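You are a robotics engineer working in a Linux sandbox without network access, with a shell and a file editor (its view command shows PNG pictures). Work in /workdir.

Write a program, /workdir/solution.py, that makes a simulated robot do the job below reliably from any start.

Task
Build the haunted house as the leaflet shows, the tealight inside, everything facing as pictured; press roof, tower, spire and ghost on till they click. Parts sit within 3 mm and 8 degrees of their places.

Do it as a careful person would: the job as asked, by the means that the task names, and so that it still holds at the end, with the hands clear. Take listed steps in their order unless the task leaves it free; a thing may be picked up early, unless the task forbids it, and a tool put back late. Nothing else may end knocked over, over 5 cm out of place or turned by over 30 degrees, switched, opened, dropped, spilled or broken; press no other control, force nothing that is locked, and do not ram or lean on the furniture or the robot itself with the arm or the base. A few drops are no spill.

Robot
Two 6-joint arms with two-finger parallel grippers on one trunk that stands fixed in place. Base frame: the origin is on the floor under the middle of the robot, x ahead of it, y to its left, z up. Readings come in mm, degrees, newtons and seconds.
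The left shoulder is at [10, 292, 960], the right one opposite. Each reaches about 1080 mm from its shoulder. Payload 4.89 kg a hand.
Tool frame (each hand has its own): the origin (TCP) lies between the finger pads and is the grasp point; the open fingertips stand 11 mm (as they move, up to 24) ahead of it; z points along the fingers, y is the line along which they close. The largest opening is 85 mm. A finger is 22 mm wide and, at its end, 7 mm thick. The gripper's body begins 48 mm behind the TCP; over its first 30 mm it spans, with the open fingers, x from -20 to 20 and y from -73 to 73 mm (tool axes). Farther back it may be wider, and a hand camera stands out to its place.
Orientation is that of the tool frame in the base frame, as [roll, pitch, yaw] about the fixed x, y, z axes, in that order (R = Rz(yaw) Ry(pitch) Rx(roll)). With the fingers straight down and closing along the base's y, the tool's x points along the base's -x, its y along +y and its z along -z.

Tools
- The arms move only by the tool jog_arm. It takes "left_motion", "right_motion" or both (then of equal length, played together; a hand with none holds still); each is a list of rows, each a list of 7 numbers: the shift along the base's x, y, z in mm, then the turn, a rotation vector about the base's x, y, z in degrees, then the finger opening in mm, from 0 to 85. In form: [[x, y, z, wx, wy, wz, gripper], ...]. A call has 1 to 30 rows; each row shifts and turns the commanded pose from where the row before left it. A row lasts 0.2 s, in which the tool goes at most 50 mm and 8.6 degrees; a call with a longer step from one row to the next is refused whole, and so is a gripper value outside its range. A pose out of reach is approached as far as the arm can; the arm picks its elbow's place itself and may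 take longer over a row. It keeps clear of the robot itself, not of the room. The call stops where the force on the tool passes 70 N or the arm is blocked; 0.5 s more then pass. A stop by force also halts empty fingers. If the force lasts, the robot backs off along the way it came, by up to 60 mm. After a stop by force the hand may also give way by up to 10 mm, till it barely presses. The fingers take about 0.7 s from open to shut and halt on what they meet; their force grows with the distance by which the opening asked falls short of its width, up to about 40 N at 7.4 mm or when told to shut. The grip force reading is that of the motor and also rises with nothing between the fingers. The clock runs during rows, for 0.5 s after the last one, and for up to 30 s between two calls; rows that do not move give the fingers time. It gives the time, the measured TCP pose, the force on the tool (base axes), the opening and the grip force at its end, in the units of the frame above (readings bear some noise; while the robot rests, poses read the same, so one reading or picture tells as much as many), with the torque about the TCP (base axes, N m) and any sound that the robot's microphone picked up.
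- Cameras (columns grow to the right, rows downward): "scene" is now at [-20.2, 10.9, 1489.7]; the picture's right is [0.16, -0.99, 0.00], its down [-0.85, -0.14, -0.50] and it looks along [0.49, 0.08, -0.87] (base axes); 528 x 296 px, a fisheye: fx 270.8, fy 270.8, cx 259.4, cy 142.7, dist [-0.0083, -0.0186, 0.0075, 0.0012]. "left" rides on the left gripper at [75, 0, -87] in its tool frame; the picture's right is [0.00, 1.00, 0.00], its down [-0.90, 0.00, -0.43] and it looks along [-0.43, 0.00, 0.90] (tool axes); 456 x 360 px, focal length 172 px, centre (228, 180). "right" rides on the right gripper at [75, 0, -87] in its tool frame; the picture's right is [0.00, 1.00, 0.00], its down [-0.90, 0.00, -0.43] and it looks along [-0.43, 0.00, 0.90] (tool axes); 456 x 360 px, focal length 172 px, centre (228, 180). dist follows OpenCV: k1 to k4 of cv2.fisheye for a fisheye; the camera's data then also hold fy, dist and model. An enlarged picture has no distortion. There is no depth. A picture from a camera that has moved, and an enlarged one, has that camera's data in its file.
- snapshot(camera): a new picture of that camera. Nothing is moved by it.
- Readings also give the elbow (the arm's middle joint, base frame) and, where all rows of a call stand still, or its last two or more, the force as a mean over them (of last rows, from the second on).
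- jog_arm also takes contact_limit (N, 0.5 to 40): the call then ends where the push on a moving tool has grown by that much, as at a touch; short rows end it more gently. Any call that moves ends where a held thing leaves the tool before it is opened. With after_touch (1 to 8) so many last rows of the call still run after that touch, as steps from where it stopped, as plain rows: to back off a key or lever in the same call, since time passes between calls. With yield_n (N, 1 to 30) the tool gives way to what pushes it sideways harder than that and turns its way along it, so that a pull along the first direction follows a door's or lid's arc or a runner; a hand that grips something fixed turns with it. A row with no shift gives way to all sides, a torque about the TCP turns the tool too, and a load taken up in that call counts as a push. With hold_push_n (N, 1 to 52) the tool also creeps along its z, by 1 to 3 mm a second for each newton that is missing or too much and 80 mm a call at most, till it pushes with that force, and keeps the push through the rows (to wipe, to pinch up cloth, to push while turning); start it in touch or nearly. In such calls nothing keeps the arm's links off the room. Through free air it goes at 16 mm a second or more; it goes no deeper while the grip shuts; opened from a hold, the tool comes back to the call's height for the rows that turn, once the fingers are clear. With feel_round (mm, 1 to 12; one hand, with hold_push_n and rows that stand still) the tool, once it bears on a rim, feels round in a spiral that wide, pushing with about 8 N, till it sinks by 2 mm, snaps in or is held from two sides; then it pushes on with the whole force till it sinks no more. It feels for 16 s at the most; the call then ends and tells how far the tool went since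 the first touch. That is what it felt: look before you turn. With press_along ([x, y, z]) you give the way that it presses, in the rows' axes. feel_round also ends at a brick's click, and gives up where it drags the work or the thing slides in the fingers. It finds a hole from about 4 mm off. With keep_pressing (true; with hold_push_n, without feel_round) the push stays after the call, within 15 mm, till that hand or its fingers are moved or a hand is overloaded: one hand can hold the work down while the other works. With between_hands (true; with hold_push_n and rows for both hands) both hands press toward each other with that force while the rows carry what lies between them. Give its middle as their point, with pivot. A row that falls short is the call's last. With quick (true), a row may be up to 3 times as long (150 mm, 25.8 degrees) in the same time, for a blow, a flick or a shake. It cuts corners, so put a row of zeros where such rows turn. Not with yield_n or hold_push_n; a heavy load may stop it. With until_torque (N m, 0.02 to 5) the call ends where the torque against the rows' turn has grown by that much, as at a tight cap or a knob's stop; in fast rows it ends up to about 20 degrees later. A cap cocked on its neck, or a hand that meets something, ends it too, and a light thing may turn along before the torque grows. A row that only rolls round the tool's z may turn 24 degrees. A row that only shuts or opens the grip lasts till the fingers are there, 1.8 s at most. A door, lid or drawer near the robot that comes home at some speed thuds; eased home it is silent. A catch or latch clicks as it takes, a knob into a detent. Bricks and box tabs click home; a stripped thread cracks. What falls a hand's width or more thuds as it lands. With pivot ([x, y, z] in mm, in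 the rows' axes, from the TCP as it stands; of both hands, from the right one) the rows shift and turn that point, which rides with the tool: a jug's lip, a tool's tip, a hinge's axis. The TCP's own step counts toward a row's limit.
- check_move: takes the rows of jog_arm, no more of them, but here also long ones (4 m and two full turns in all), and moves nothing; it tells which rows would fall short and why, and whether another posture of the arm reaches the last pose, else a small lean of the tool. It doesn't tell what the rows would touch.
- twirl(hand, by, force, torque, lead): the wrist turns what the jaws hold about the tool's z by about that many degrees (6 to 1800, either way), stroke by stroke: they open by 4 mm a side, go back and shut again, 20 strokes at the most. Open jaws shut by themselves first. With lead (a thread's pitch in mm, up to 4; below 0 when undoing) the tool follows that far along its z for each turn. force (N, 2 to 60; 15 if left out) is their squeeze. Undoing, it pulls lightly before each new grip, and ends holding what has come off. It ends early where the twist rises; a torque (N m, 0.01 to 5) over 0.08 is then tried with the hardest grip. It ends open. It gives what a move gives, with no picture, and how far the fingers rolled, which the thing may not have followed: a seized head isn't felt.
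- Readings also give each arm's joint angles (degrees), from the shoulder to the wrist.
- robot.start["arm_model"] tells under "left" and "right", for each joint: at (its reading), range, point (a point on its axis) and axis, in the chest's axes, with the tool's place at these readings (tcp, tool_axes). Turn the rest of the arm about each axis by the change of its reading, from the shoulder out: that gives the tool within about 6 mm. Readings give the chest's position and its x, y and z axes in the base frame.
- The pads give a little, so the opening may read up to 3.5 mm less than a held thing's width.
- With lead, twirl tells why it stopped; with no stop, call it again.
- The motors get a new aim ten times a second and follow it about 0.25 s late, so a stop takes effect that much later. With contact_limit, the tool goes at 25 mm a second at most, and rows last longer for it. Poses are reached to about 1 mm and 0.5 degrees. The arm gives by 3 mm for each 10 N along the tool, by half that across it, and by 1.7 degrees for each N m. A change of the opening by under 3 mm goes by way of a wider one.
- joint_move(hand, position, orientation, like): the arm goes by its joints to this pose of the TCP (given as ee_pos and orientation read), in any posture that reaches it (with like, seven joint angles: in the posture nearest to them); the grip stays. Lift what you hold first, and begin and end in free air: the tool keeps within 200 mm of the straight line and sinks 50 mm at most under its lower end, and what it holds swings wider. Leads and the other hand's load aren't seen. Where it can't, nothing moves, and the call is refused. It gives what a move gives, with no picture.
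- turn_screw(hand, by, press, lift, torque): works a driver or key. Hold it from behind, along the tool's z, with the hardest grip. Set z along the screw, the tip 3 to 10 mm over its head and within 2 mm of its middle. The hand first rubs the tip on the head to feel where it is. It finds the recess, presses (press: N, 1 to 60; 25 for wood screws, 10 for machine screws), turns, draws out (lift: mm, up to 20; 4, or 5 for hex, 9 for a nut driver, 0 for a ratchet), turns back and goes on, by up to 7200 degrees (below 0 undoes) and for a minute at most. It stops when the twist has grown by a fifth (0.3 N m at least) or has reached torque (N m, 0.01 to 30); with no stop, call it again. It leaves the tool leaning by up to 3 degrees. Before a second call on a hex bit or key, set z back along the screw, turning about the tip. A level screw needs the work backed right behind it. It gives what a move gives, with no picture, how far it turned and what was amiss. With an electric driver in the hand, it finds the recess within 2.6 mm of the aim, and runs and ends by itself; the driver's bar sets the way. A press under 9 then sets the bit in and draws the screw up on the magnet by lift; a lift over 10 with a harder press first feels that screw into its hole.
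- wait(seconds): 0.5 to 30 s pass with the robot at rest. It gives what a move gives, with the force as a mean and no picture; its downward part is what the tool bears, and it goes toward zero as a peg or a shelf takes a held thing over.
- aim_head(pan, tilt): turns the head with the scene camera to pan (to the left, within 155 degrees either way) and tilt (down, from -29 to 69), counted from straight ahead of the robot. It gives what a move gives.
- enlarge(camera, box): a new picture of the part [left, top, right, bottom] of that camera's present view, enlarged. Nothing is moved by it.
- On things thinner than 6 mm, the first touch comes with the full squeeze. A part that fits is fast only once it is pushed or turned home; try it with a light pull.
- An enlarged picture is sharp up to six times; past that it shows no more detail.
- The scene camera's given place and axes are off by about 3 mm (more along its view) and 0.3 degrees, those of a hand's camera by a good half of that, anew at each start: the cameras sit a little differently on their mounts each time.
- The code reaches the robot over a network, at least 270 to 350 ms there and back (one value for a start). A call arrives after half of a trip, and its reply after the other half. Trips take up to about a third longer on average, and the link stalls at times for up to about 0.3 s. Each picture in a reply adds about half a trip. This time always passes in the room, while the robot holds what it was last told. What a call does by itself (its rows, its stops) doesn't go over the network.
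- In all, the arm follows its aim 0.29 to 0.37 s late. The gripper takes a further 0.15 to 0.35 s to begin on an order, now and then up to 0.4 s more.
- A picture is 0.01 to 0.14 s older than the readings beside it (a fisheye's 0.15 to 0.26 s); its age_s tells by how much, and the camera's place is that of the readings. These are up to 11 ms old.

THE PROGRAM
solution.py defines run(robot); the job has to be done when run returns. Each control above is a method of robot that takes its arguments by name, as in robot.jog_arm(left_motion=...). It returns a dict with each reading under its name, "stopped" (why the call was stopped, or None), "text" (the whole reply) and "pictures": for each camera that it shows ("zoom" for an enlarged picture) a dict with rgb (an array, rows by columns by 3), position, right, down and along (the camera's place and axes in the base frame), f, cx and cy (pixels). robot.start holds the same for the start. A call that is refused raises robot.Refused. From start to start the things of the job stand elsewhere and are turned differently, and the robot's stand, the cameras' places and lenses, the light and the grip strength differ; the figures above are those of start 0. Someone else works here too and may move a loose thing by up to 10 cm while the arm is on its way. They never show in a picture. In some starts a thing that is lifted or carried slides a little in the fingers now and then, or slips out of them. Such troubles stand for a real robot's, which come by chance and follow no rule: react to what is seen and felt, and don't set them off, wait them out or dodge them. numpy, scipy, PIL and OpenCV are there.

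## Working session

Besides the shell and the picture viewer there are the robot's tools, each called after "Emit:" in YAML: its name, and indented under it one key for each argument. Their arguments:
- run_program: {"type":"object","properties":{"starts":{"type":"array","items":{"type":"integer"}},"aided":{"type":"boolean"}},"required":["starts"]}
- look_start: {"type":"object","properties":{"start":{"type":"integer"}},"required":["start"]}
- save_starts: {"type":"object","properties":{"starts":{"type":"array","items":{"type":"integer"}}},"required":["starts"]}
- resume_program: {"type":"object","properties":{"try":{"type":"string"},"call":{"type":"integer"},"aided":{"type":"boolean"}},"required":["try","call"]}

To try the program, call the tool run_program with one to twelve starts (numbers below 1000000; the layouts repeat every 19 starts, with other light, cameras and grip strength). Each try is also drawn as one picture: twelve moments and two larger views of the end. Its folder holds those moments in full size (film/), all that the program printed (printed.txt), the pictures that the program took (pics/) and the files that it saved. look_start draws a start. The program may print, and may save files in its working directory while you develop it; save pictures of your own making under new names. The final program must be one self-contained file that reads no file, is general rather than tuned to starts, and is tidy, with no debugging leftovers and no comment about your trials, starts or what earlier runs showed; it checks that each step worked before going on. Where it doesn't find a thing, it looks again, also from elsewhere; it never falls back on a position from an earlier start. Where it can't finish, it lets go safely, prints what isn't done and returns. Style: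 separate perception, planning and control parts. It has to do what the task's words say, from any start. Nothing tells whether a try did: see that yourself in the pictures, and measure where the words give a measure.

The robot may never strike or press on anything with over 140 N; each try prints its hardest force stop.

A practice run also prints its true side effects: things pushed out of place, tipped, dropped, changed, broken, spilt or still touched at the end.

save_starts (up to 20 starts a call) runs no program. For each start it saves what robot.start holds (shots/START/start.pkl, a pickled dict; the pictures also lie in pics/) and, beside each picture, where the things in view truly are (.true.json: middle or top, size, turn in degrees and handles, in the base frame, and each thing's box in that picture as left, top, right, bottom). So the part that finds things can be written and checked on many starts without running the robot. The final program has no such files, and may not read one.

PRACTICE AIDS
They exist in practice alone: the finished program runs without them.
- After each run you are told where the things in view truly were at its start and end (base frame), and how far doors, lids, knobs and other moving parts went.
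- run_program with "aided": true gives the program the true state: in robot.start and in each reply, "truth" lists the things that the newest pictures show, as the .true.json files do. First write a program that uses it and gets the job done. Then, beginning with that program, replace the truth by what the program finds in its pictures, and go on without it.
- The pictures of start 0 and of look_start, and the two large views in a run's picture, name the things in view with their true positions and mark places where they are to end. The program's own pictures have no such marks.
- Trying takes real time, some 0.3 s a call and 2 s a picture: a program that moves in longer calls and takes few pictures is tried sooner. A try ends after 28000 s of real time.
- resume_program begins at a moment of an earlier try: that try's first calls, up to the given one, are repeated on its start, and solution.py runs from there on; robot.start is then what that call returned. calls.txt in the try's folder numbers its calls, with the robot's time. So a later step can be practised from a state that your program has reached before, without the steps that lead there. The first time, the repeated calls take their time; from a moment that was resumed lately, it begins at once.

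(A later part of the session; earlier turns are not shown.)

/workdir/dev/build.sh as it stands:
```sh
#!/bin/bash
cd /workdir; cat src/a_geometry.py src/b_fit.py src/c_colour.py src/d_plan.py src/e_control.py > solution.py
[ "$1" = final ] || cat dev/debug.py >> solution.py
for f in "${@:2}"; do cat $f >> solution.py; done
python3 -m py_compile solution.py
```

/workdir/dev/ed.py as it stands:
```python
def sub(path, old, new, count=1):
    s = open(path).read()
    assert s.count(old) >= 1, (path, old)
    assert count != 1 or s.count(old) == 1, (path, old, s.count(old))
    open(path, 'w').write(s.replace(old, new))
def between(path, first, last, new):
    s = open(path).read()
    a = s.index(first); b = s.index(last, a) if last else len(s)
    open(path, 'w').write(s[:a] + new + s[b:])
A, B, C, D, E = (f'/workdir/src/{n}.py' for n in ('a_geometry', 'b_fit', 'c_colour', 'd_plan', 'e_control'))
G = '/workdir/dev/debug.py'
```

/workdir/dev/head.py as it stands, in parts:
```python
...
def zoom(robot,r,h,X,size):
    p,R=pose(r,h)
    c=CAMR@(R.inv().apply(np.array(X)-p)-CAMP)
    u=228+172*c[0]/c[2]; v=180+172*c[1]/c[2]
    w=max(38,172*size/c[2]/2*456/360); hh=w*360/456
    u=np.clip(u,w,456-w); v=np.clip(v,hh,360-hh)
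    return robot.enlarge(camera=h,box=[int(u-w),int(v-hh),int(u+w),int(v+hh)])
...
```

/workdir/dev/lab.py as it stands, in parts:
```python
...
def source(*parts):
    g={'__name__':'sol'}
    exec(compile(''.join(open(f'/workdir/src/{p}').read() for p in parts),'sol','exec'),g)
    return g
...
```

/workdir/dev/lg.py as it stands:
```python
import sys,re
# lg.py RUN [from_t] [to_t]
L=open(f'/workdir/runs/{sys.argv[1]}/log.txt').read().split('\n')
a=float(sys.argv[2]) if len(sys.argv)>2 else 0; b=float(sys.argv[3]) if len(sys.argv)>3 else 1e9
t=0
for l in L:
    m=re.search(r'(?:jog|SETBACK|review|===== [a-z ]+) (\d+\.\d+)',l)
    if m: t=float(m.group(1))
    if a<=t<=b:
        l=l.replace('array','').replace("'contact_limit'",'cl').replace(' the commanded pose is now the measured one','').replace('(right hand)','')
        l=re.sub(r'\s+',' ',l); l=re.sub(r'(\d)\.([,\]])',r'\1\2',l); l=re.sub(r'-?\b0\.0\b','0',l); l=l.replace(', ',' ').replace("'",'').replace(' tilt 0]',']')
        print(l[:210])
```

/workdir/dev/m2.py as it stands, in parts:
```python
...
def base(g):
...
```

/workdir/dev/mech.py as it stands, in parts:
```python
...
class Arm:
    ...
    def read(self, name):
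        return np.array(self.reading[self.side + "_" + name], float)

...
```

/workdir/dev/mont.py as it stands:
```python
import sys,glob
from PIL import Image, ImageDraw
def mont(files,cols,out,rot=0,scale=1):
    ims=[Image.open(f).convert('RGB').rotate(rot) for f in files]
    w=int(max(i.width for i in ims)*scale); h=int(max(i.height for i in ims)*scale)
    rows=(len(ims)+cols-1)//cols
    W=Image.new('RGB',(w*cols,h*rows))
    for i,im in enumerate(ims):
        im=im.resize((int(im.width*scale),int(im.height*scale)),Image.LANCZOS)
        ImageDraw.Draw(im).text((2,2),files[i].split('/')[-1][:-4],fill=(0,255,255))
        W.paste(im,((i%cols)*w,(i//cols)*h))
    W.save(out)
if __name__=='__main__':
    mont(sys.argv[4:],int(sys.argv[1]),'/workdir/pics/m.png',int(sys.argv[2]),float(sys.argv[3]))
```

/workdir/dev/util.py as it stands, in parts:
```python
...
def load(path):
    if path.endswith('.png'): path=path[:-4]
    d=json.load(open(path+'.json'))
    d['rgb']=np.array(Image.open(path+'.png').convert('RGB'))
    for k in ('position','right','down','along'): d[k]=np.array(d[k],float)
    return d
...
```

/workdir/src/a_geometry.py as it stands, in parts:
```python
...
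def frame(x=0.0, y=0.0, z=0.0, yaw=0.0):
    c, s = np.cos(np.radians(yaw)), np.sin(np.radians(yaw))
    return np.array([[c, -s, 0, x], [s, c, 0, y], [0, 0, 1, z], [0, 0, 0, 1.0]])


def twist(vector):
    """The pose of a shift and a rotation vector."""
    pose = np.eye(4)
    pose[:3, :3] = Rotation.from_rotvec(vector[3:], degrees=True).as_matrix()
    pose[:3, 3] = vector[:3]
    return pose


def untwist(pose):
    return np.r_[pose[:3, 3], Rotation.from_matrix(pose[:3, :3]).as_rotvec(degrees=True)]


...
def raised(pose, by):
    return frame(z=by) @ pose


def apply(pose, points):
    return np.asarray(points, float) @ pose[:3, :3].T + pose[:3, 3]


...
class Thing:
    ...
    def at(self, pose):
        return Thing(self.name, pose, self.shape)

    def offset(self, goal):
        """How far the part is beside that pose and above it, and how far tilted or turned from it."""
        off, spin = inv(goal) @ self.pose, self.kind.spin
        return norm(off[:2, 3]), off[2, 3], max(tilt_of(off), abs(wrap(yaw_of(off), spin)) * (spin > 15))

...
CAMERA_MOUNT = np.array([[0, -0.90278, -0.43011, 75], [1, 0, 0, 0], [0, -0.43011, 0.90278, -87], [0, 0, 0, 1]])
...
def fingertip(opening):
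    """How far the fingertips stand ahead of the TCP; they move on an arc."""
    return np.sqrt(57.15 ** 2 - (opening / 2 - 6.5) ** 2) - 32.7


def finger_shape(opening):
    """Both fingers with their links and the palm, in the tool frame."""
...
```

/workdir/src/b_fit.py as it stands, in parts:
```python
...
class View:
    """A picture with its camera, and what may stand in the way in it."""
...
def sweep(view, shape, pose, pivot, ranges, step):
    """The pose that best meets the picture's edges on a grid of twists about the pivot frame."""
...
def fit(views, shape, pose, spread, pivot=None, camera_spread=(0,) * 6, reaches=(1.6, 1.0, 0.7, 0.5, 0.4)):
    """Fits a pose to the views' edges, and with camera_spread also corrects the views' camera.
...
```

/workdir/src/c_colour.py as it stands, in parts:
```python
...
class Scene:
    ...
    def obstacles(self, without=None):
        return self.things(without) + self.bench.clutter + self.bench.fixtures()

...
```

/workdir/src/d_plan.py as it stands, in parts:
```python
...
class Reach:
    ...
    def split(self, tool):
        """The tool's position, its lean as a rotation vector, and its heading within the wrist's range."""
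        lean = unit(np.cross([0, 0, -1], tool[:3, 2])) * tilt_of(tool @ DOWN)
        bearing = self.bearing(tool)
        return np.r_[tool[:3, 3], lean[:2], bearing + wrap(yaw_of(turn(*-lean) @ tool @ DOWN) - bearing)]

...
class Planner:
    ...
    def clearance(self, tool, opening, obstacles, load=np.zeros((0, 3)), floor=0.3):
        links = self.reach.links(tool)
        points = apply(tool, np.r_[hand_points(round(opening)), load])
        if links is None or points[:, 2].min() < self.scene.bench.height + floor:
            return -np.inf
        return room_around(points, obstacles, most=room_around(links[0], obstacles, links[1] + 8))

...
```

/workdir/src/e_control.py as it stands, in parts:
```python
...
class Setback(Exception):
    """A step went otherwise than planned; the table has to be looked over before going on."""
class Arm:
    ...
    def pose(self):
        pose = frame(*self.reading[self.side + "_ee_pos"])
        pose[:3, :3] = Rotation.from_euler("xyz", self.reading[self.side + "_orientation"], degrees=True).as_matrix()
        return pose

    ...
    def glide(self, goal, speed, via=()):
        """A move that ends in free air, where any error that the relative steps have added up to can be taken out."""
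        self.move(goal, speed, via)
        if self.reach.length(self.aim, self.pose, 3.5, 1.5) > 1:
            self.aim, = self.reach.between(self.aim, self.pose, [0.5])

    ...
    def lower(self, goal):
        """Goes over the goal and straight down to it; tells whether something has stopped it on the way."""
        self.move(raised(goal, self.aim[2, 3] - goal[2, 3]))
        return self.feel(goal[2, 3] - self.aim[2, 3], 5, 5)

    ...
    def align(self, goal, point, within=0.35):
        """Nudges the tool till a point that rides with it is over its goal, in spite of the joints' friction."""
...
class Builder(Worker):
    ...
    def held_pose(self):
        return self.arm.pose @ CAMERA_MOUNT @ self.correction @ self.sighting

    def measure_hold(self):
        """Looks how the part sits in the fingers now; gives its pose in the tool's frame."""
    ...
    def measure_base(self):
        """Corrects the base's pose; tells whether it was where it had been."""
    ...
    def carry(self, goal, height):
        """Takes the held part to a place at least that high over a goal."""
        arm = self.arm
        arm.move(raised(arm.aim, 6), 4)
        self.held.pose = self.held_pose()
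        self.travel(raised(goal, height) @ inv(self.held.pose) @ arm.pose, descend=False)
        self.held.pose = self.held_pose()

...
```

```bash
cd /workdir && python3 dev/mont.py 3 180 1.0 runs/027_start40/ov02[5-9]*.jpg runs/027_start38/ov03[2345]*.jpg; python3 dev/lg.py 027_start40 150 345 | grep -v "plan seat" | cut -c1-190
```

```text
 jog 151.6 {cl: 5} [959.5 -187.3 776.0 yaw -0.1 tilt 9.9] [0.5 -1.4 0] 54.2 []
 rest tealight [952.3 -186.6 739.9 yaw 0] share 0.76 moved [-0.26 -0.16 0] 0 ov004 []
 aligned [-0.31 -0.18 0.48] [0 0.3 -0.4]
 fit take_hold [952.6 -186.8 739.9 yaw 0] share 0.72 change [0.27 -0.3 0 0 0 0] ov005
 route 0.2s [[957.0 -186.0 880.0] [752.0 -275.0 880.0]]
 held tealight share 0.65 slid [0.03 -0.05 -0.09 0.02 -0.09 -0.03] ov006 [748.27 -276.08 862.8] []
 rest base [769.9 -286.4 739.9 yaw -4.0] share 0.96 moved [0.1 0.05 0] 0.02 ov007 []
!!! SETBACK 172.2 stopped in row 16 : the held thing left the tool;
 jog 176.2 {cl: 5} [753.6 -274.9 826.0 yaw -3.4 tilt 10.1] [0.3 0.2 -0.1] 0 TOUCH [stopped in row 16 : the held thing left the tool;]
 release clicked False []
== review 183.8 [tealight]
 standing base 0.71 [770.2 -286.8 739.9 yaw -4.1] 4.5s
 standing tealight 0.57 [740.5 -271.9 739.9 yaw 0] 0.2s
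 lying tealight 0.42 [747.5 -271.9 752.0 yaw -32.4 tilt 10.2] [746.88 -274.89 768.65] 3.9s [ov008 ov009 ov010] []
 rest tealight [741.7 -272.7 739.9 yaw 0] share 0.33 moved [1.22 -0.78 0] 0 ov011 []
 anywhere True [742.4 -273.4 739.9 yaw 0] share 0.45 ov012
 anywhere False [747.6 -272.3 752.4 yaw -32.6 tilt 9.0] share 0.92 ov013
 examined tealight [755.3 -278.08 754.93] [747.6 -272.3 752.4 yaw -32.6 tilt 9.0]
===== tealight 230.2
 rest tealight [747.6 -272.0 752.4 yaw -30.8 tilt 9.0] share 0.91 moved [0.15 0.19 0] 1.86 ov014 []
 jog 271.1 {cl: 5} [744.8 -276.1 783.7 yaw -0.7 tilt 8.5] [-0.3 0.1 -0.3] 54.3 []
 rest tealight [747.7 -272.2 752.4 yaw -28.0 tilt 9.0] share 0.71 moved [0.23 -0.19 0] 2.8 ov015 []
 aligned [0.13 -0.44 0.37] [0.11 -0.1 -0.05]
 fit take_hold [746.6 -272.1 752.4 yaw -28.2 tilt 9.0] share 0.73 change [-1.02 -0.45 0.03 0.01 -0.03 -0.19] ov016
 route 0.1s [[749.0 -277.0 867.0] [747.0 -275.0 867.0]]
 held tealight share 0.75 slid [-0.01 0.01 -0.06 0.05 -0.15 0.01] ov017 [744.67 -274.49 855.0] []
 rest base [770.3 -285.3 739.9 yaw -4.2] share 0.92 moved [0.41 1.09 0] -0.13 ov018 []
 jog 294.5 {cl: 5} [745.2 -273.3 800.7 yaw -6.6 tilt 2.2] [0.3 0.7 0.2] 37.5 []
 held tealight share 0.66 slid [0.04 0.05 0.02 0.09 -0.08 0.02] ov019 [744.5 -273.64 788.66] []
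 rest base [770.1 -285.6 739.9 yaw -4.2] share 0.94 moved [-0.21 -0.32 0] -0.06 ov020 []
 jog 300.1 {cl: 5} [745.5 -273.4 785.8 yaw -7.1 tilt 2.7] [-0.1 1.3 0.4] 37.5 []
 aligned [0.04 -0.25 0.21] [-0.05 0.2 -0.08]
 jog 306.3 {cl: 5} [747.4 -273.2 778.6 yaw -6.7 tilt 2.2] [-0.4 0 0.8] 37.5 TOUCH []
 release clicked False []
 rest base [770.1 -285.6 739.9 yaw -4.1] share 0.93 moved [-0.02 -0.02 0] 0.09 ov021 []
 fit is_there [746.6 -273.5 750.2 yaw -4.1 tilt 0.1] share 0.86 change [-0.32 0.38 0.29 -0.1 -0.04 0] ov022
===== window wall 313.6
 rest window wall [873.3 -138.4 742.9 yaw -90.0] share 0.92 moved [-1.55 -0.35 0] -0.8 ov023 []
 jog 341.1 {cl: 5} [870.4 -146.0 824.8 yaw -90.1 tilt 0.2] [-0.2 0.3 -0.5] 21.7 []
 rest window wall [873.5 -138.5 742.9 yaw -90.0] share 0.98 moved [0.19 -0.06 0] -0.02 ov024 []
 aligned [0.41 -0.28 0.34] [0.3 0.3 0.07]
 fit take_hold [873.0 -138.4 742.9 yaw -90.2] share 1.0 change [-0.07 -0.55 0 0 0 -0.2] ov025
 route 0.3s [[877.0 -144.0 908.0] [780.0 -270.0 917.0]]
 resync 355.1 [-2.01 -0.12 0.45] [0.02 0.15 -0.1]
 held window wall share 0.79 slid [-0.04 0.04 0.85 -0.07 -0.14 -0.03] ov026 [777.26 -276.59 871.96] []
 rest base [770.0 -285.5 739.9 yaw -4.3] share 0.95 moved [-0.1 0.18 0] -0.12 ov027 []
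```

View /workdir/pics/m.png

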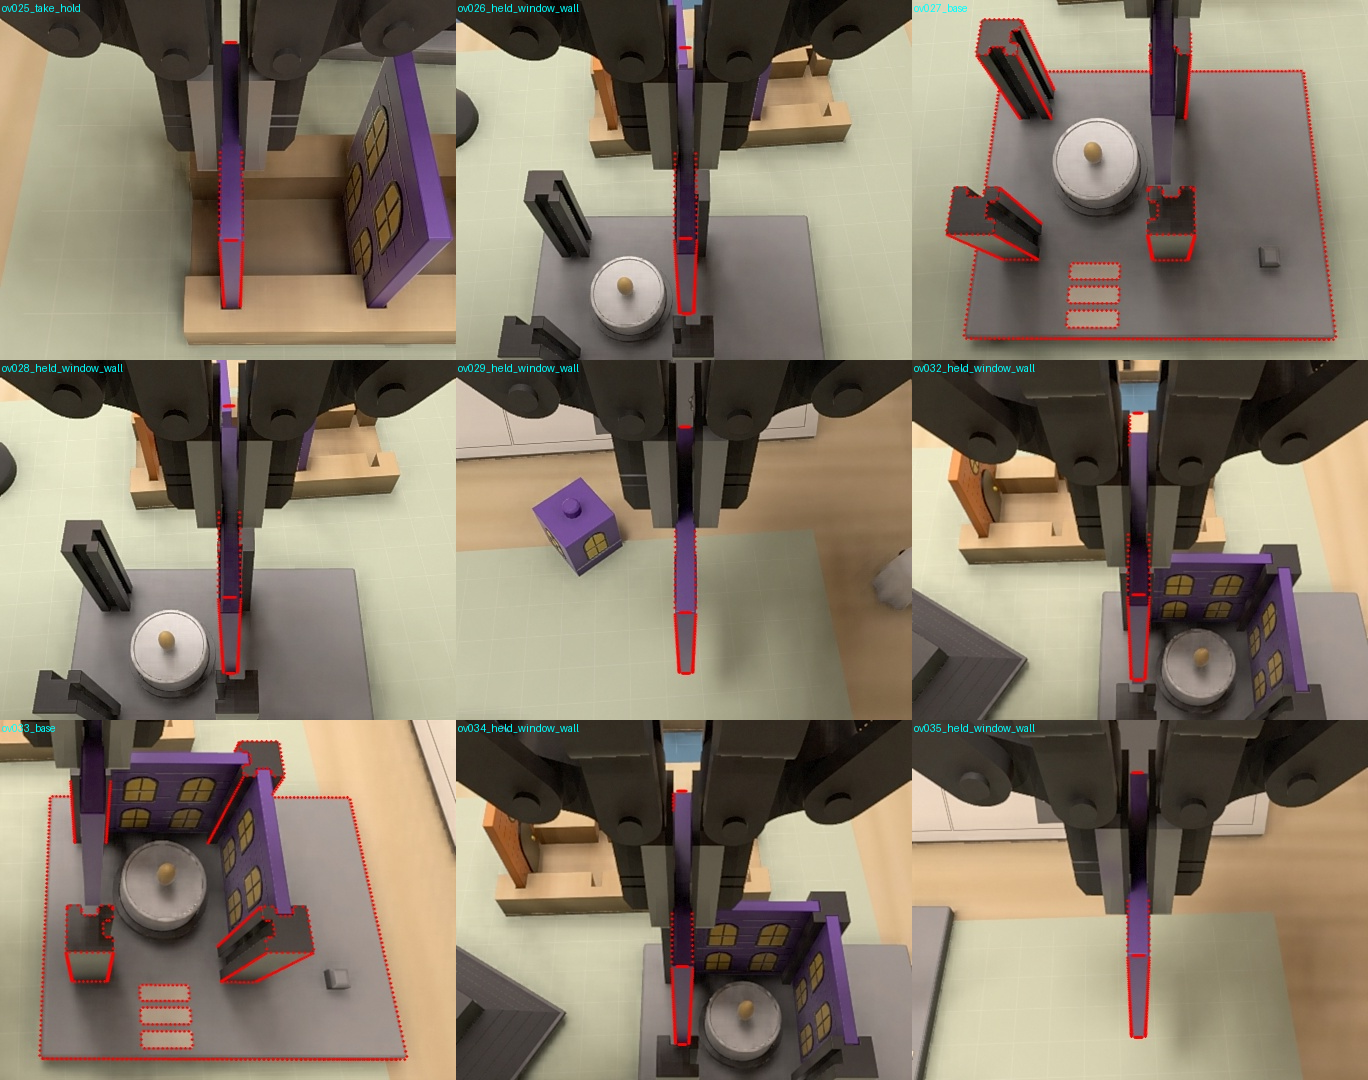

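```bash
cd /workdir && cat dev/lab.py; ls runs/027_start40/pics | sed -n 1,12p; cat runs/027_start40/pics/$(ls runs/027_start40/pics | grep zoom.json | head -1); grep calibrated runs/027_start{38,40}/log.txt; awk '$2>352 && $2<395' runs/027_start40/calls.txt | tr '\n' ';'; echo; awk '$2>305 && $2<340' runs/027_start38/calls.txt | tr '\n' ';'; grep -h "held" runs/027*/log.txt | grep slid | awk '{print}' | python3 -c "
import sys,re
for l in sys.stdin:
    m=re.search(r'held (.*) share ([\d.]+) slid \[(.*?)\]',l); v=eval('['+m.group(3)+']')
    if max(map(abs,v))>1.2: print(m.group(1),m.group(2),v)"
```

```text
import sys,json,glob,pickle,re,numpy as np,cv2
sys.path.insert(0,'/workdir/dev')
from util import load,tile
def source(*parts):
    g={'__name__':'sol'}
    exec(compile(''.join(open(f'/workdir/src/{p}').read() for p in parts),'sol','exec'),g)
    return g
NAMES={'house base':'base','battery tealight':'tealight','house roof':'roof','house tower':'tower','tower spire':'spire','yard ghost':'ghost','door wall':'door wall','window wall':'window wall'}
def truth(s):
    out={}
    for f in glob.glob(f'/workdir/shots/{s%19}/pics/*.true.json'):
        for t in json.load(open(f))['things']: out[(t['name'],tuple(t['centre']))]=t
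    return list(out.values())
000_left.json
000_left.png
000_right.json
000_right.png
000_scene.json
000_scene.png
004_zoom.json
004_zoom.png
006_zoom.json
006_zoom.png
009_zoom.json
009_zoom.png
{"position": [689.8, -350.3, 1170.0], "right": [-0.0004, 1.0, 0.0001], "down": [0.9022, 0.0003, 0.4312], "along": [0.4312, 0.0003, -0.9022], "f": 172.0, "cx": 228.0, "cy": 180.0, "age_s": 0.114}runs/027_start38/log.txt:calibrated [0.05, 2.04, -1.63, 0.2, -0.22, 0.15] mat [722.1, -254.0] 740.2 leaflet [963.1 -253.9 740.0 yaw -2.0 tilt 0.0] clutter 2
runs/027_start40/log.txt:calibrated [0.05, 0.35, -0.57, 0.13, 0.17, 0.18] mat [770.2, -306.0] 739.93 leaflet [1027.2 -306.1 740.0 yaw 2.0 tilt 0.0] clutter 2
112 352.4 s jog_arm;113 355.1 s jog_arm;114 362.0 s jog_arm;115 363.9 s jog_arm;116 364.2 s enlarge;117 366.8 s enlarge;118 368.6 s jog_arm;119 370.4 s jog_arm;120 370.7 s enlarge;121 375.4 s jog_arm;122 377.1 s jog_arm;123 381.9 s jog_arm;124 382.2 s enlarge;125 386.3 s jog_arm;126 392.3 s jog_arm;127 394.8 s jog_arm;
136 306.4 s jog_arm;137 307.8 s jog_arm;138 308.1 s enlarge;139 310.1 s jog_arm;140 312.7 s jog_arm;141 315.5 s jog_arm;142 315.8 s enlarge;143 318.0 s enlarge;144 319.9 s jog_arm;145 321.9 s jog_arm;146 322.2 s enlarge;147 326.4 s jog_arm;148 328.2 s jog_arm;149 333.0 s jog_arm;150 333.3 s enlarge;151 336.9 s jog_arm;window wall 0.91 [-0.23, -0.1, 7.26, -0.03, -0.32, 0.11]
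window wall 1.0 [-0.26, -0.06, 3.02, -0.05, -0.11, 0.04]
window wall 0.96 [-0.18, 0.1, 6.68, 0.12, 0.06, -0.03]
tower 0.83 [0.24, 0.11, 3.5, 0.0, -0.37, 0.08]
tealight 0.68 [-0.03, 0.02, 2.33, -0.0, -0.05, -0.0]
window wall 0.74 [-0.06, 0.02, 4.72, -0.13, 0.26, 0.0]
roof 0.93 [0.02, -0.01, 4.09, -0.04, 0.35, -0.37]
window wall 0.98 [-0.37, 0.02, 8.86, -0.13, -1.85, 0.04]
roof 0.92 [2.09, 0.02, 5.48, -0.07, -1.16, 0.05]
door wall 1.0 [-0.1, 0.01, 5.74, -0.05, -0.14, 0.01]
```

```bash
cd /workdir && cat > dev/t21.py <<'E'
# collect held views: (run, ov, name, picture file, correction, pose as gripped carried along, logged centre, truth)
from lab import *
globals().update({k:v for k,v in source('a_geometry.py','b_fit.py','c_colour.py').items() if k!='__name__'})
out=[]
for run in sorted(glob.glob('/workdir/runs/02[2-47]_*')):
    try: L=open(run+'/log.txt').read().split('\n')
    except: continue
    files=sorted(glob.glob(run+'/pics/*zoom.png'))
    small=lambda im: cv2.resize(im,(40,32),interpolation=cv2.INTER_AREA).astype(float)
    S=np.array([small((255*(cv2.imread(f)/255.)**.7).astype(np.uint8)) for f in files])
    def pic(ov):
        im=small(cv2.imread(glob.glob(f'{run}/{ov}_*')[0])); return files[np.abs(S-im).mean((1,2,3)).argmin()]
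    corr=sight=None
    for l in L:
        if l.startswith('calibrated'): corr=twist(np.array(eval(re.search(r'\[.*?\]',l).group(0))))
        m=re.search(r'fit take_hold \[(\S+) (\S+) (\S+) yaw (\S+) tilt (\S+)\].*(ov\d+)',l)
        if m:
            x,y,z,yaw,tilt=map(float,m.groups()[:5]); sight=None
            if tilt<1: sight=inv(View(load(pic(m.group(6))),corr).pose)@frame(x,y,z,yaw)
        m=re.search(r'held (.*) share (\S+) slid (\[.*?\]) (ov\d+) (\[.*?\]) (.*)',l)
        if m and sight is not None:
            f=pic(m.group(4)); out.append((run[14:],m.group(4),m.group(1),f,corr,View(load(f),corr).pose@sight,np.array(eval(m.group(5))),eval(m.group(6)),eval(m.group(3))))
pickle.dump(out,open('/workdir/dev/held.pkl','wb')); print(len(out))
for r in out:
    if r[7]:
        e=r[6]-r[7][0][0]
        if np.abs(e).max()>1.8: print(r[:3],e.round(1),r[8])
E
cd dev; cat util.py | head -12; python3 t21.py
```

```text
import json,numpy as np,cv2,glob
from PIL import Image
def load(path):
    if path.endswith('.png'): path=path[:-4]
    d=json.load(open(path+'.json'))
    d['rgb']=np.array(Image.open(path+'.png').convert('RGB'))
    for k in ('position','right','down','along'): d[k]=np.array(d[k],float)
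    return d
def proj(p,X):
    R=np.array([p['right'],p['down'],p['along']])
    c=(np.asarray(X,float)-p['position'])@R.T
    return np.stack([p['cx']+p['f']*c[...,0]/c[...,2],p['cy']+p['f']*c[...,1]/c[...,2]],-1)
212
('022_start14', 'ov075', 'spire') [-1.5  1.3  2.3] [-0.33, 0.18, -1.31, 0.04, 0.17, -0.04]
('022_start15', 'ov077', 'spire') [0.2 0.8 2. ] [0.02, 0.02, 0.03, 0.02, 0.07, -0.0]
('022_start16', 'ov077', 'spire') [0.4 0.4 2.1] [0.07, -0.02, 0.05, -0.11, 0.05, 0.01]
('024_start32', 'ov067', 'spire') [ 0.4 -0.7  2. ] [0.02, -0.01, -0.0, -0.09, 0.05, 0.0]
```

```bash
cd /workdir && cat > dev/t22.py <<'E'
from lab import *
import time,collections
G=source('a_geometry.py','b_fit.py','c_colour.py')
if len(sys.argv)>1: exec(open(sys.argv[1]).read(),G)
globals().update({k:v for k,v in G.items() if k!='__name__'})
W={'tealight':37.5,'window wall':4.8,'door wall':4.8,'roof':44,'tower':34,'spire':47.5,'ghost':24}
D=pickle.load(open('/workdir/dev/held.pkl','rb')); rng=np.random.default_rng(0); res=collections.defaultdict(list); t0=time.time(); n=0
for run,ov,name,f,corr,prior,centre,truth_,slid in D:
    v=View(load(f),corr); tool=v.given@inv(CAMERA_MOUNT); v.occluders=[Thing('fingers',tool,finger_shape(W[name]))]
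    pads=tool@frame(z=fingertip(W[name])-6); th=Thing(name,prior)
    p,sh=measure_held(v,th,pads); mv=untwist(inv(pads)@p@inv(prior)@pads)
    if norm(apply(p,th.centre)-centre)>1.2: print('differs from log',run,ov,name,mv.round(1),round(sh,2),(apply(p,th.centre)-centre).round(1))
    if norm(mv[:3])>1.2: continue
    for k in range(2):
        d=np.array([rng.normal(0,.5),0,rng.uniform(2,11),0,rng.normal(0,1.0),0])
        q=raised(pads@twist(-d*[1,1,0,1,1,1])@inv(pads)@p,d[2])
        r,_=measure_held(v,th.at(q),pads); n+=1
        res[name].append((norm(r[:2,3]-p[:2,3]),abs(r[2,3]-p[2,3])))
for k,e in res.items():
    e=np.array(e); print(k,len(e),'xy>1',(e[:,0]>1).mean().round(2),'z>2',(e[:,1]>2).mean().round(2),'median',np.median(e,0).round(2))
print('s per call',(time.time()-t0)/(n+len(D)))
E
cat > /tmp/v1.py <<'E'
def measure_held(view, thing, pads):
    firm, falling, free = (0.3, 0.6, 0.3, 0.3, 0.4, 0.7), (0.6, 0.6, 1.5, 0.3, 1.2, 0.7), (2, 0.6, 2, 0.3, 3, 0.7)
    slid = sweep(view, thing.shape, thing.pose, pads, (12, 0, 12, 0, 20, 0), 1.0)
    guesses = [(thing.pose, firm, 0), (slid, free, 0.17)]
    guesses += [(raised(thing.pose, -fall), falling, 0.04) for fall in np.arange(2, 15, 1.5)]
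    readings = [(*fit([view], thing.shape, pose, spread, pads), doubt) for pose, spread, doubt in guesses]
    return max(readings, key=lambda reading: reading[1] - reading[2])[:2]
E
cd dev; export OMP_NUM_THREADS=1 OPENBLAS_NUM_THREADS=1; (timeout 570 python3 t22.py > /tmp/o1.txt 2>&1 &); timeout 570 python3 t22.py /tmp/v1.py > /tmp/o2.txt 2>&1; sleep 5; cat /tmp/o1.txt; echo; cat /tmp/o2.txt
```

```text
differs from log 027_start38 ov032 window wall [-0.2 -0.   6.8  0.1  0.  -0. ] 0.97 [ 0.   0.2 -6.8]
differs from log 027_start38 ov084 tower [ 0.8  0.2  2.4  0.  -0.8  0.1] 0.95 [-0.6  0.1  1.1]
tealight 76 xy>1 0.07 z>2 0.01 median [0.32 0.38]
window wall 102 xy>1 0.37 z>2 0.1 median [0.84 0.5 ]
roof 30 xy>1 0.07 z>2 0.0 median [0.17 0.13]
tower 36 xy>1 0.0 z>2 0.0 median [0.23 0.24]
ghost 74 xy>1 0.05 z>2 0.03 median [0.33 0.36]
spire 34 xy>1 0.03 z>2 0.0 median [0.31 0.23]
door wall 32 xy>1 0.16 z>2 0.03 median [0.61 0.44]
s per call 0.9279645877396501
```

```bash
cd /workdir/dev; export OMP_NUM_THREADS=1 OPENBLAS_NUM_THREADS=1; sed -i "s/^for run,ov,name,f,corr,prior,centre,truth_,slid in D:/D=[d for d in D if len(sys.argv)<3 or sys.argv[2] in d[2]]\nfor run,ov,name,f,corr,prior,centre,truth_,slid in D:/" t22.py
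cat > /tmp/v2.py <<'E'
def measure_held(view, thing, pads):
    firm, falling, free = (0.3, 0.6, 0.3, 0.3, 0.4, 0.7), (0.8, 0.6, 2, 0.3, 1.5, 0.7), (2, 0.6, 2, 0.3, 3, 0.7)
    slid = sweep(view, thing.shape, thing.pose, pads, (12, 0, 12, 0, 20, 0), 1.0)
    guesses = [(thing.pose, firm, 0), (slid, free, 0.17)]
    guesses += [(sweep(view, thing.shape, raised(thing.pose, -fall), pads, (0, 0, 2, 0, 3, 0), 0.5), falling, 0.05) for fall in (3, 7, 11)]
    readings = [(*fit([view], thing.shape, pose, spread, pads), doubt) for pose, spread, doubt in guesses]
    return max(readings, key=lambda reading: reading[1] - reading[2])[:2]
E
(timeout 500 python3 t22.py /tmp/v2.py wall > /tmp/o1.txt 2>&1 &); timeout 500 python3 t22.py /tmp/v1.py wall > /tmp/o2.txt 2>&1; sleep 5; cat /tmp/o1.txt; echo; cat /tmp/o2.txt
```

```text
differs from log 022_start15 ov036 window wall [0.8 0.1 9.6 0.1 1.2 0. ] 0.99 [-1.2  0.4  1. ]
differs from log 022_start18 ov023 window wall [-0.7  0.   1.   0.1 -0.2 -0. ] 0.99 [ 0.8  0.2 -1. ]
differs from log 022_start18 ov040 window wall [-0.5 -0.1  1.   0.2 -0.6 -0.1] 0.97 [ 0.9  0.2 -0.9]
differs from log 024_start28 ov023 window wall [-0.7  0.   0.9 -0.1 -0.5 -0. ] 0.95 [ 0.2  1.  -0.8]
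differs from log 027_start38 ov015 window wall [-0.8 -0.1  8.8 -0.  -0.1  0. ] 0.98 [-0.   0.5 -1.5]
differs from log 027_start38 ov032 window wall [-0.4 -0.   7.2  0.1  0.1 -0. ] 0.97 [ 0.   0.3 -7.2]
differs from log 027_start39 ov025 window wall [-0.8  0.   5.6 -0.2 -0.5  0. ] 0.89 [ 0.2  1.  -0.9]
differs from log 027_start40 ov026 window wall [-0.4  0.1 10.  -0.1 -2.2 -0. ] 0.96 [-0.   1.3 -9.4]
differs from log 027_start40 ov028 window wall [-0.2  0.1  9.6 -0.1 -2.1 -0. ] 0.95 [ 0.   1.1 -9. ]
differs from log 027_start44 ov042 door wall [-0.7  0.1  1.   0.1 -0.2  0. ] 0.99 [ 0.6  0.4 -1. ]
differs from log 027_start46 ov032 window wall [-0.6 -0.   0.9 -0.2 -0.5  0.1] 1.0 [ 0.8 -0.  -0.9]
window wall 94 xy>1 0.06 z>2 0.04 median [0.1  0.17]
door wall 30 xy>1 0.0 z>2 0.03 median [0.19 0.18]
s per call 1.2295264302230462

differs from log 022_start15 ov048 door wall [ 0.6  0.   3.8  0.1 -0.9 -0.1] 1.0 [-0.2 -0.5  2.3]
differs from log 022_start18 ov023 window wall [-0.7  0.   1.   0.1 -0.2 -0. ] 0.99 [ 0.7  0.2 -1. ]
differs from log 022_start18 ov040 window wall [-0.5 -0.   1.   0.2 -0.5 -0.1] 0.97 [ 0.8  0.2 -0.9]
differs from log 027_start38 ov015 window wall [-0.6 -0.1  8.4 -0.  -0.2  0. ] 0.98 [-0.   0.3 -1.2]
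differs from log 027_start38 ov032 window wall [-0.4 -0.   7.2  0.1  0.1 -0. ] 0.97 [ 0.   0.3 -7.2]
differs from log 027_start39 ov025 window wall [-0.9  0.   5.8 -0.2 -0.4  0. ] 0.88 [ 0.2  1.1 -1.1]
differs from log 027_start40 ov026 window wall [ 0.   0.1  9.5 -0.1 -1.3 -0.1] 0.95 [-0.1  0.5 -8.8]
differs from log 027_start40 ov028 window wall [-0.1  0.1  3.  -0.1 -0.5 -0. ] 0.88 [ 0.   0.3 -2.2]
window wall 96 xy>1 0.06 z>2 0.07 median [0.12 0.23]
door wall 32 xy>1 0.0 z>2 0.09 median [0.24 0.36]
s per call 1.2312682325189763
```

```bash
cd /workdir && cat > /tmp/e3.py <<'E'
exec(open('/workdir/dev/ed.py').read())
between(C, "    firm, fall = (0.3, 0.6", "\n\ndef measure_anywhere", '''    firm, falling, free = (0.3, 0.6, 0.3, 0.3, 0.4, 0.7), (0.6, 0.6, 1.5, 0.3, 1.5, 0.7), (2, 0.6, 2, 0.3, 3, 0.7)
    guesses = [(thing.pose, firm, 0), (sweep(view, thing.shape, thing.pose, pads, (12, 0, 12, 0, 20, 0), 1), free, 0.17)]
    guesses += [(sweep(view, thing.shape, raised(thing.pose, -fall), pads, (0, 0, 2, 0, 3, 0), 0.5), falling, 0.05)
                for fall in (4, 8, 12)]
    readings = [(fit([view], thing.shape, pose, spread, pads), doubt) for pose, spread, doubt in guesses]
    return max(readings, key=lambda reading: reading[0][1] - reading[1])[0]
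''')
between(E, "        entry = thing.kind.entry\n", "    def press_home", '''        entry, spare = thing.kind.entry, 4
        for _ in range(7):
            beside, above, turned = thing.offset(scene.base.pose @ seat)
            if beside > 8 or turned > 8 or above < entry + 6:
                self.carry(scene.base.pose @ seat, entry + spare + 14)
            hold = self.measure_hold()
            if not self.measure_base():
                continue
            goal = scene.base.pose @ seat
            tool = goal @ inv(hold)
            if self.planner.clearance(raised(tool, short), self.grasp.opening, scene.obstacles(thing)) < 0.2:
                raise Setback(f"the hand has no room to fit the {thing.name} as it holds it")
            close = thing.offset(goal)[1] < entry + spare + 31
            if arm.lower(raised(tool, entry + spare + (0 if close else 14))):
                spare += 10         # the part hangs lower in the fingers than it seemed to
                arm.glide(raised(arm.aim, 20), 6)
            elif close:
                return arm.align(raised(tool, entry + spare), apply(goal, [0, 0, entry + spare]))
            thing.pose = self.held_pose()
        raise Setback(f"the {thing.name} cannot be brought over its seat")

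''')
E
python3 /tmp/e3.py; awk 'length>120{print FILENAME":"FNR": "length}' src/*.py; cd dev; export OMP_NUM_THREADS=1 OPENBLAS_NUM_THREADS=1; echo > /tmp/v0.py
(timeout 560 python3 t22.py /tmp/v0.py wall > /tmp/o1.txt 2>&1; timeout 200 python3 t22.py /tmp/v0.py ghost >> /tmp/o1.txt 2>&1 )& for k in tealight roof tower spire; do timeout 200 python3 t22.py /tmp/v0.py $k; done > /tmp/o2.txt 2>&1; wait; cat /tmp/o1.txt; echo; cat /tmp/o2.txt
```

```text
src/c_colour.py:325: 121
differs from log 022_start17 ov025 window wall [-0.5  0.2  1.   0.1 -0.6 -0. ] 0.99 [ 0.8  0.3 -0.9]
differs from log 022_start18 ov040 window wall [-0.5 -0.1  1.   0.2 -0.6 -0.1] 0.97 [ 0.9  0.2 -0.9]
differs from log 024_start28 ov023 window wall [-0.7  0.   0.9 -0.1 -0.5 -0.1] 0.95 [ 0.2  1.  -0.8]
differs from log 024_start28 ov042 door wall [ 0.2  0.1  2.8  0.1  3.6 -0. ] 0.97 [-0.5 -1.5 -2.7]
differs from log 027_start38 ov032 window wall [-0.3 -0.   7.1  0.1  0.1 -0. ] 0.97 [ 0.   0.3 -7.1]
differs from log 027_start39 ov025 window wall [-0.7  0.   5.6 -0.2 -0.6 -0. ] 0.88 [ 0.2  1.  -0.9]
differs from log 027_start40 ov026 window wall [-0.4  0.1 10.  -0.1 -2.2 -0. ] 0.96 [-0.   1.3 -9.4]
differs from log 027_start40 ov028 window wall [-0.2  0.1  9.5 -0.1 -2.1 -0. ] 0.95 [ 0.   1.1 -8.9]
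differs from log 027_start41 ov032 window wall [-0.6  0.   0.9  0.  -0.6  0. ] 1.0 [ 0.8 -0.4 -0.8]
differs from log 027_start44 ov042 door wall [-0.6  0.1  1.   0.1 -0.3  0. ] 0.99 [ 0.6  0.4 -1. ]
differs from log 027_start46 ov032 window wall [-0.5 -0.   0.9 -0.2 -0.6  0.1] 1.0 [ 0.8 -0.  -0.9]
window wall 94 xy>1 0.07 z>2 0.03 median [0.13 0.2 ]
door wall 28 xy>1 0.0 z>2 0.11 median [0.34 0.26]
s per call 1.267866562152731
ghost 74 xy>1 0.03 z>2 0.0 median [0.25 0.41]
s per call 0.6879808494636604

tealight 74 xy>1 0.07 z>2 0.05 median [0.37 0.43]
s per call 0.7762639459255523
differs from log 027_start40 ov087 roof [ 1.   0.   5.5 -0.1 -3.7  0. ] 0.87 [ 1.7 -0.1  0.4]
roof 30 xy>1 0.03 z>2 0.0 median [0.15 0.22]
s per call 1.8671854337056477
tower 36 xy>1 0.0 z>2 0.0 median [0.2  0.29]
s per call 0.8371478514237838
spire 36 xy>1 0.06 z>2 0.0 median [0.25 0.23]
s per call 1.0705369534315887
```

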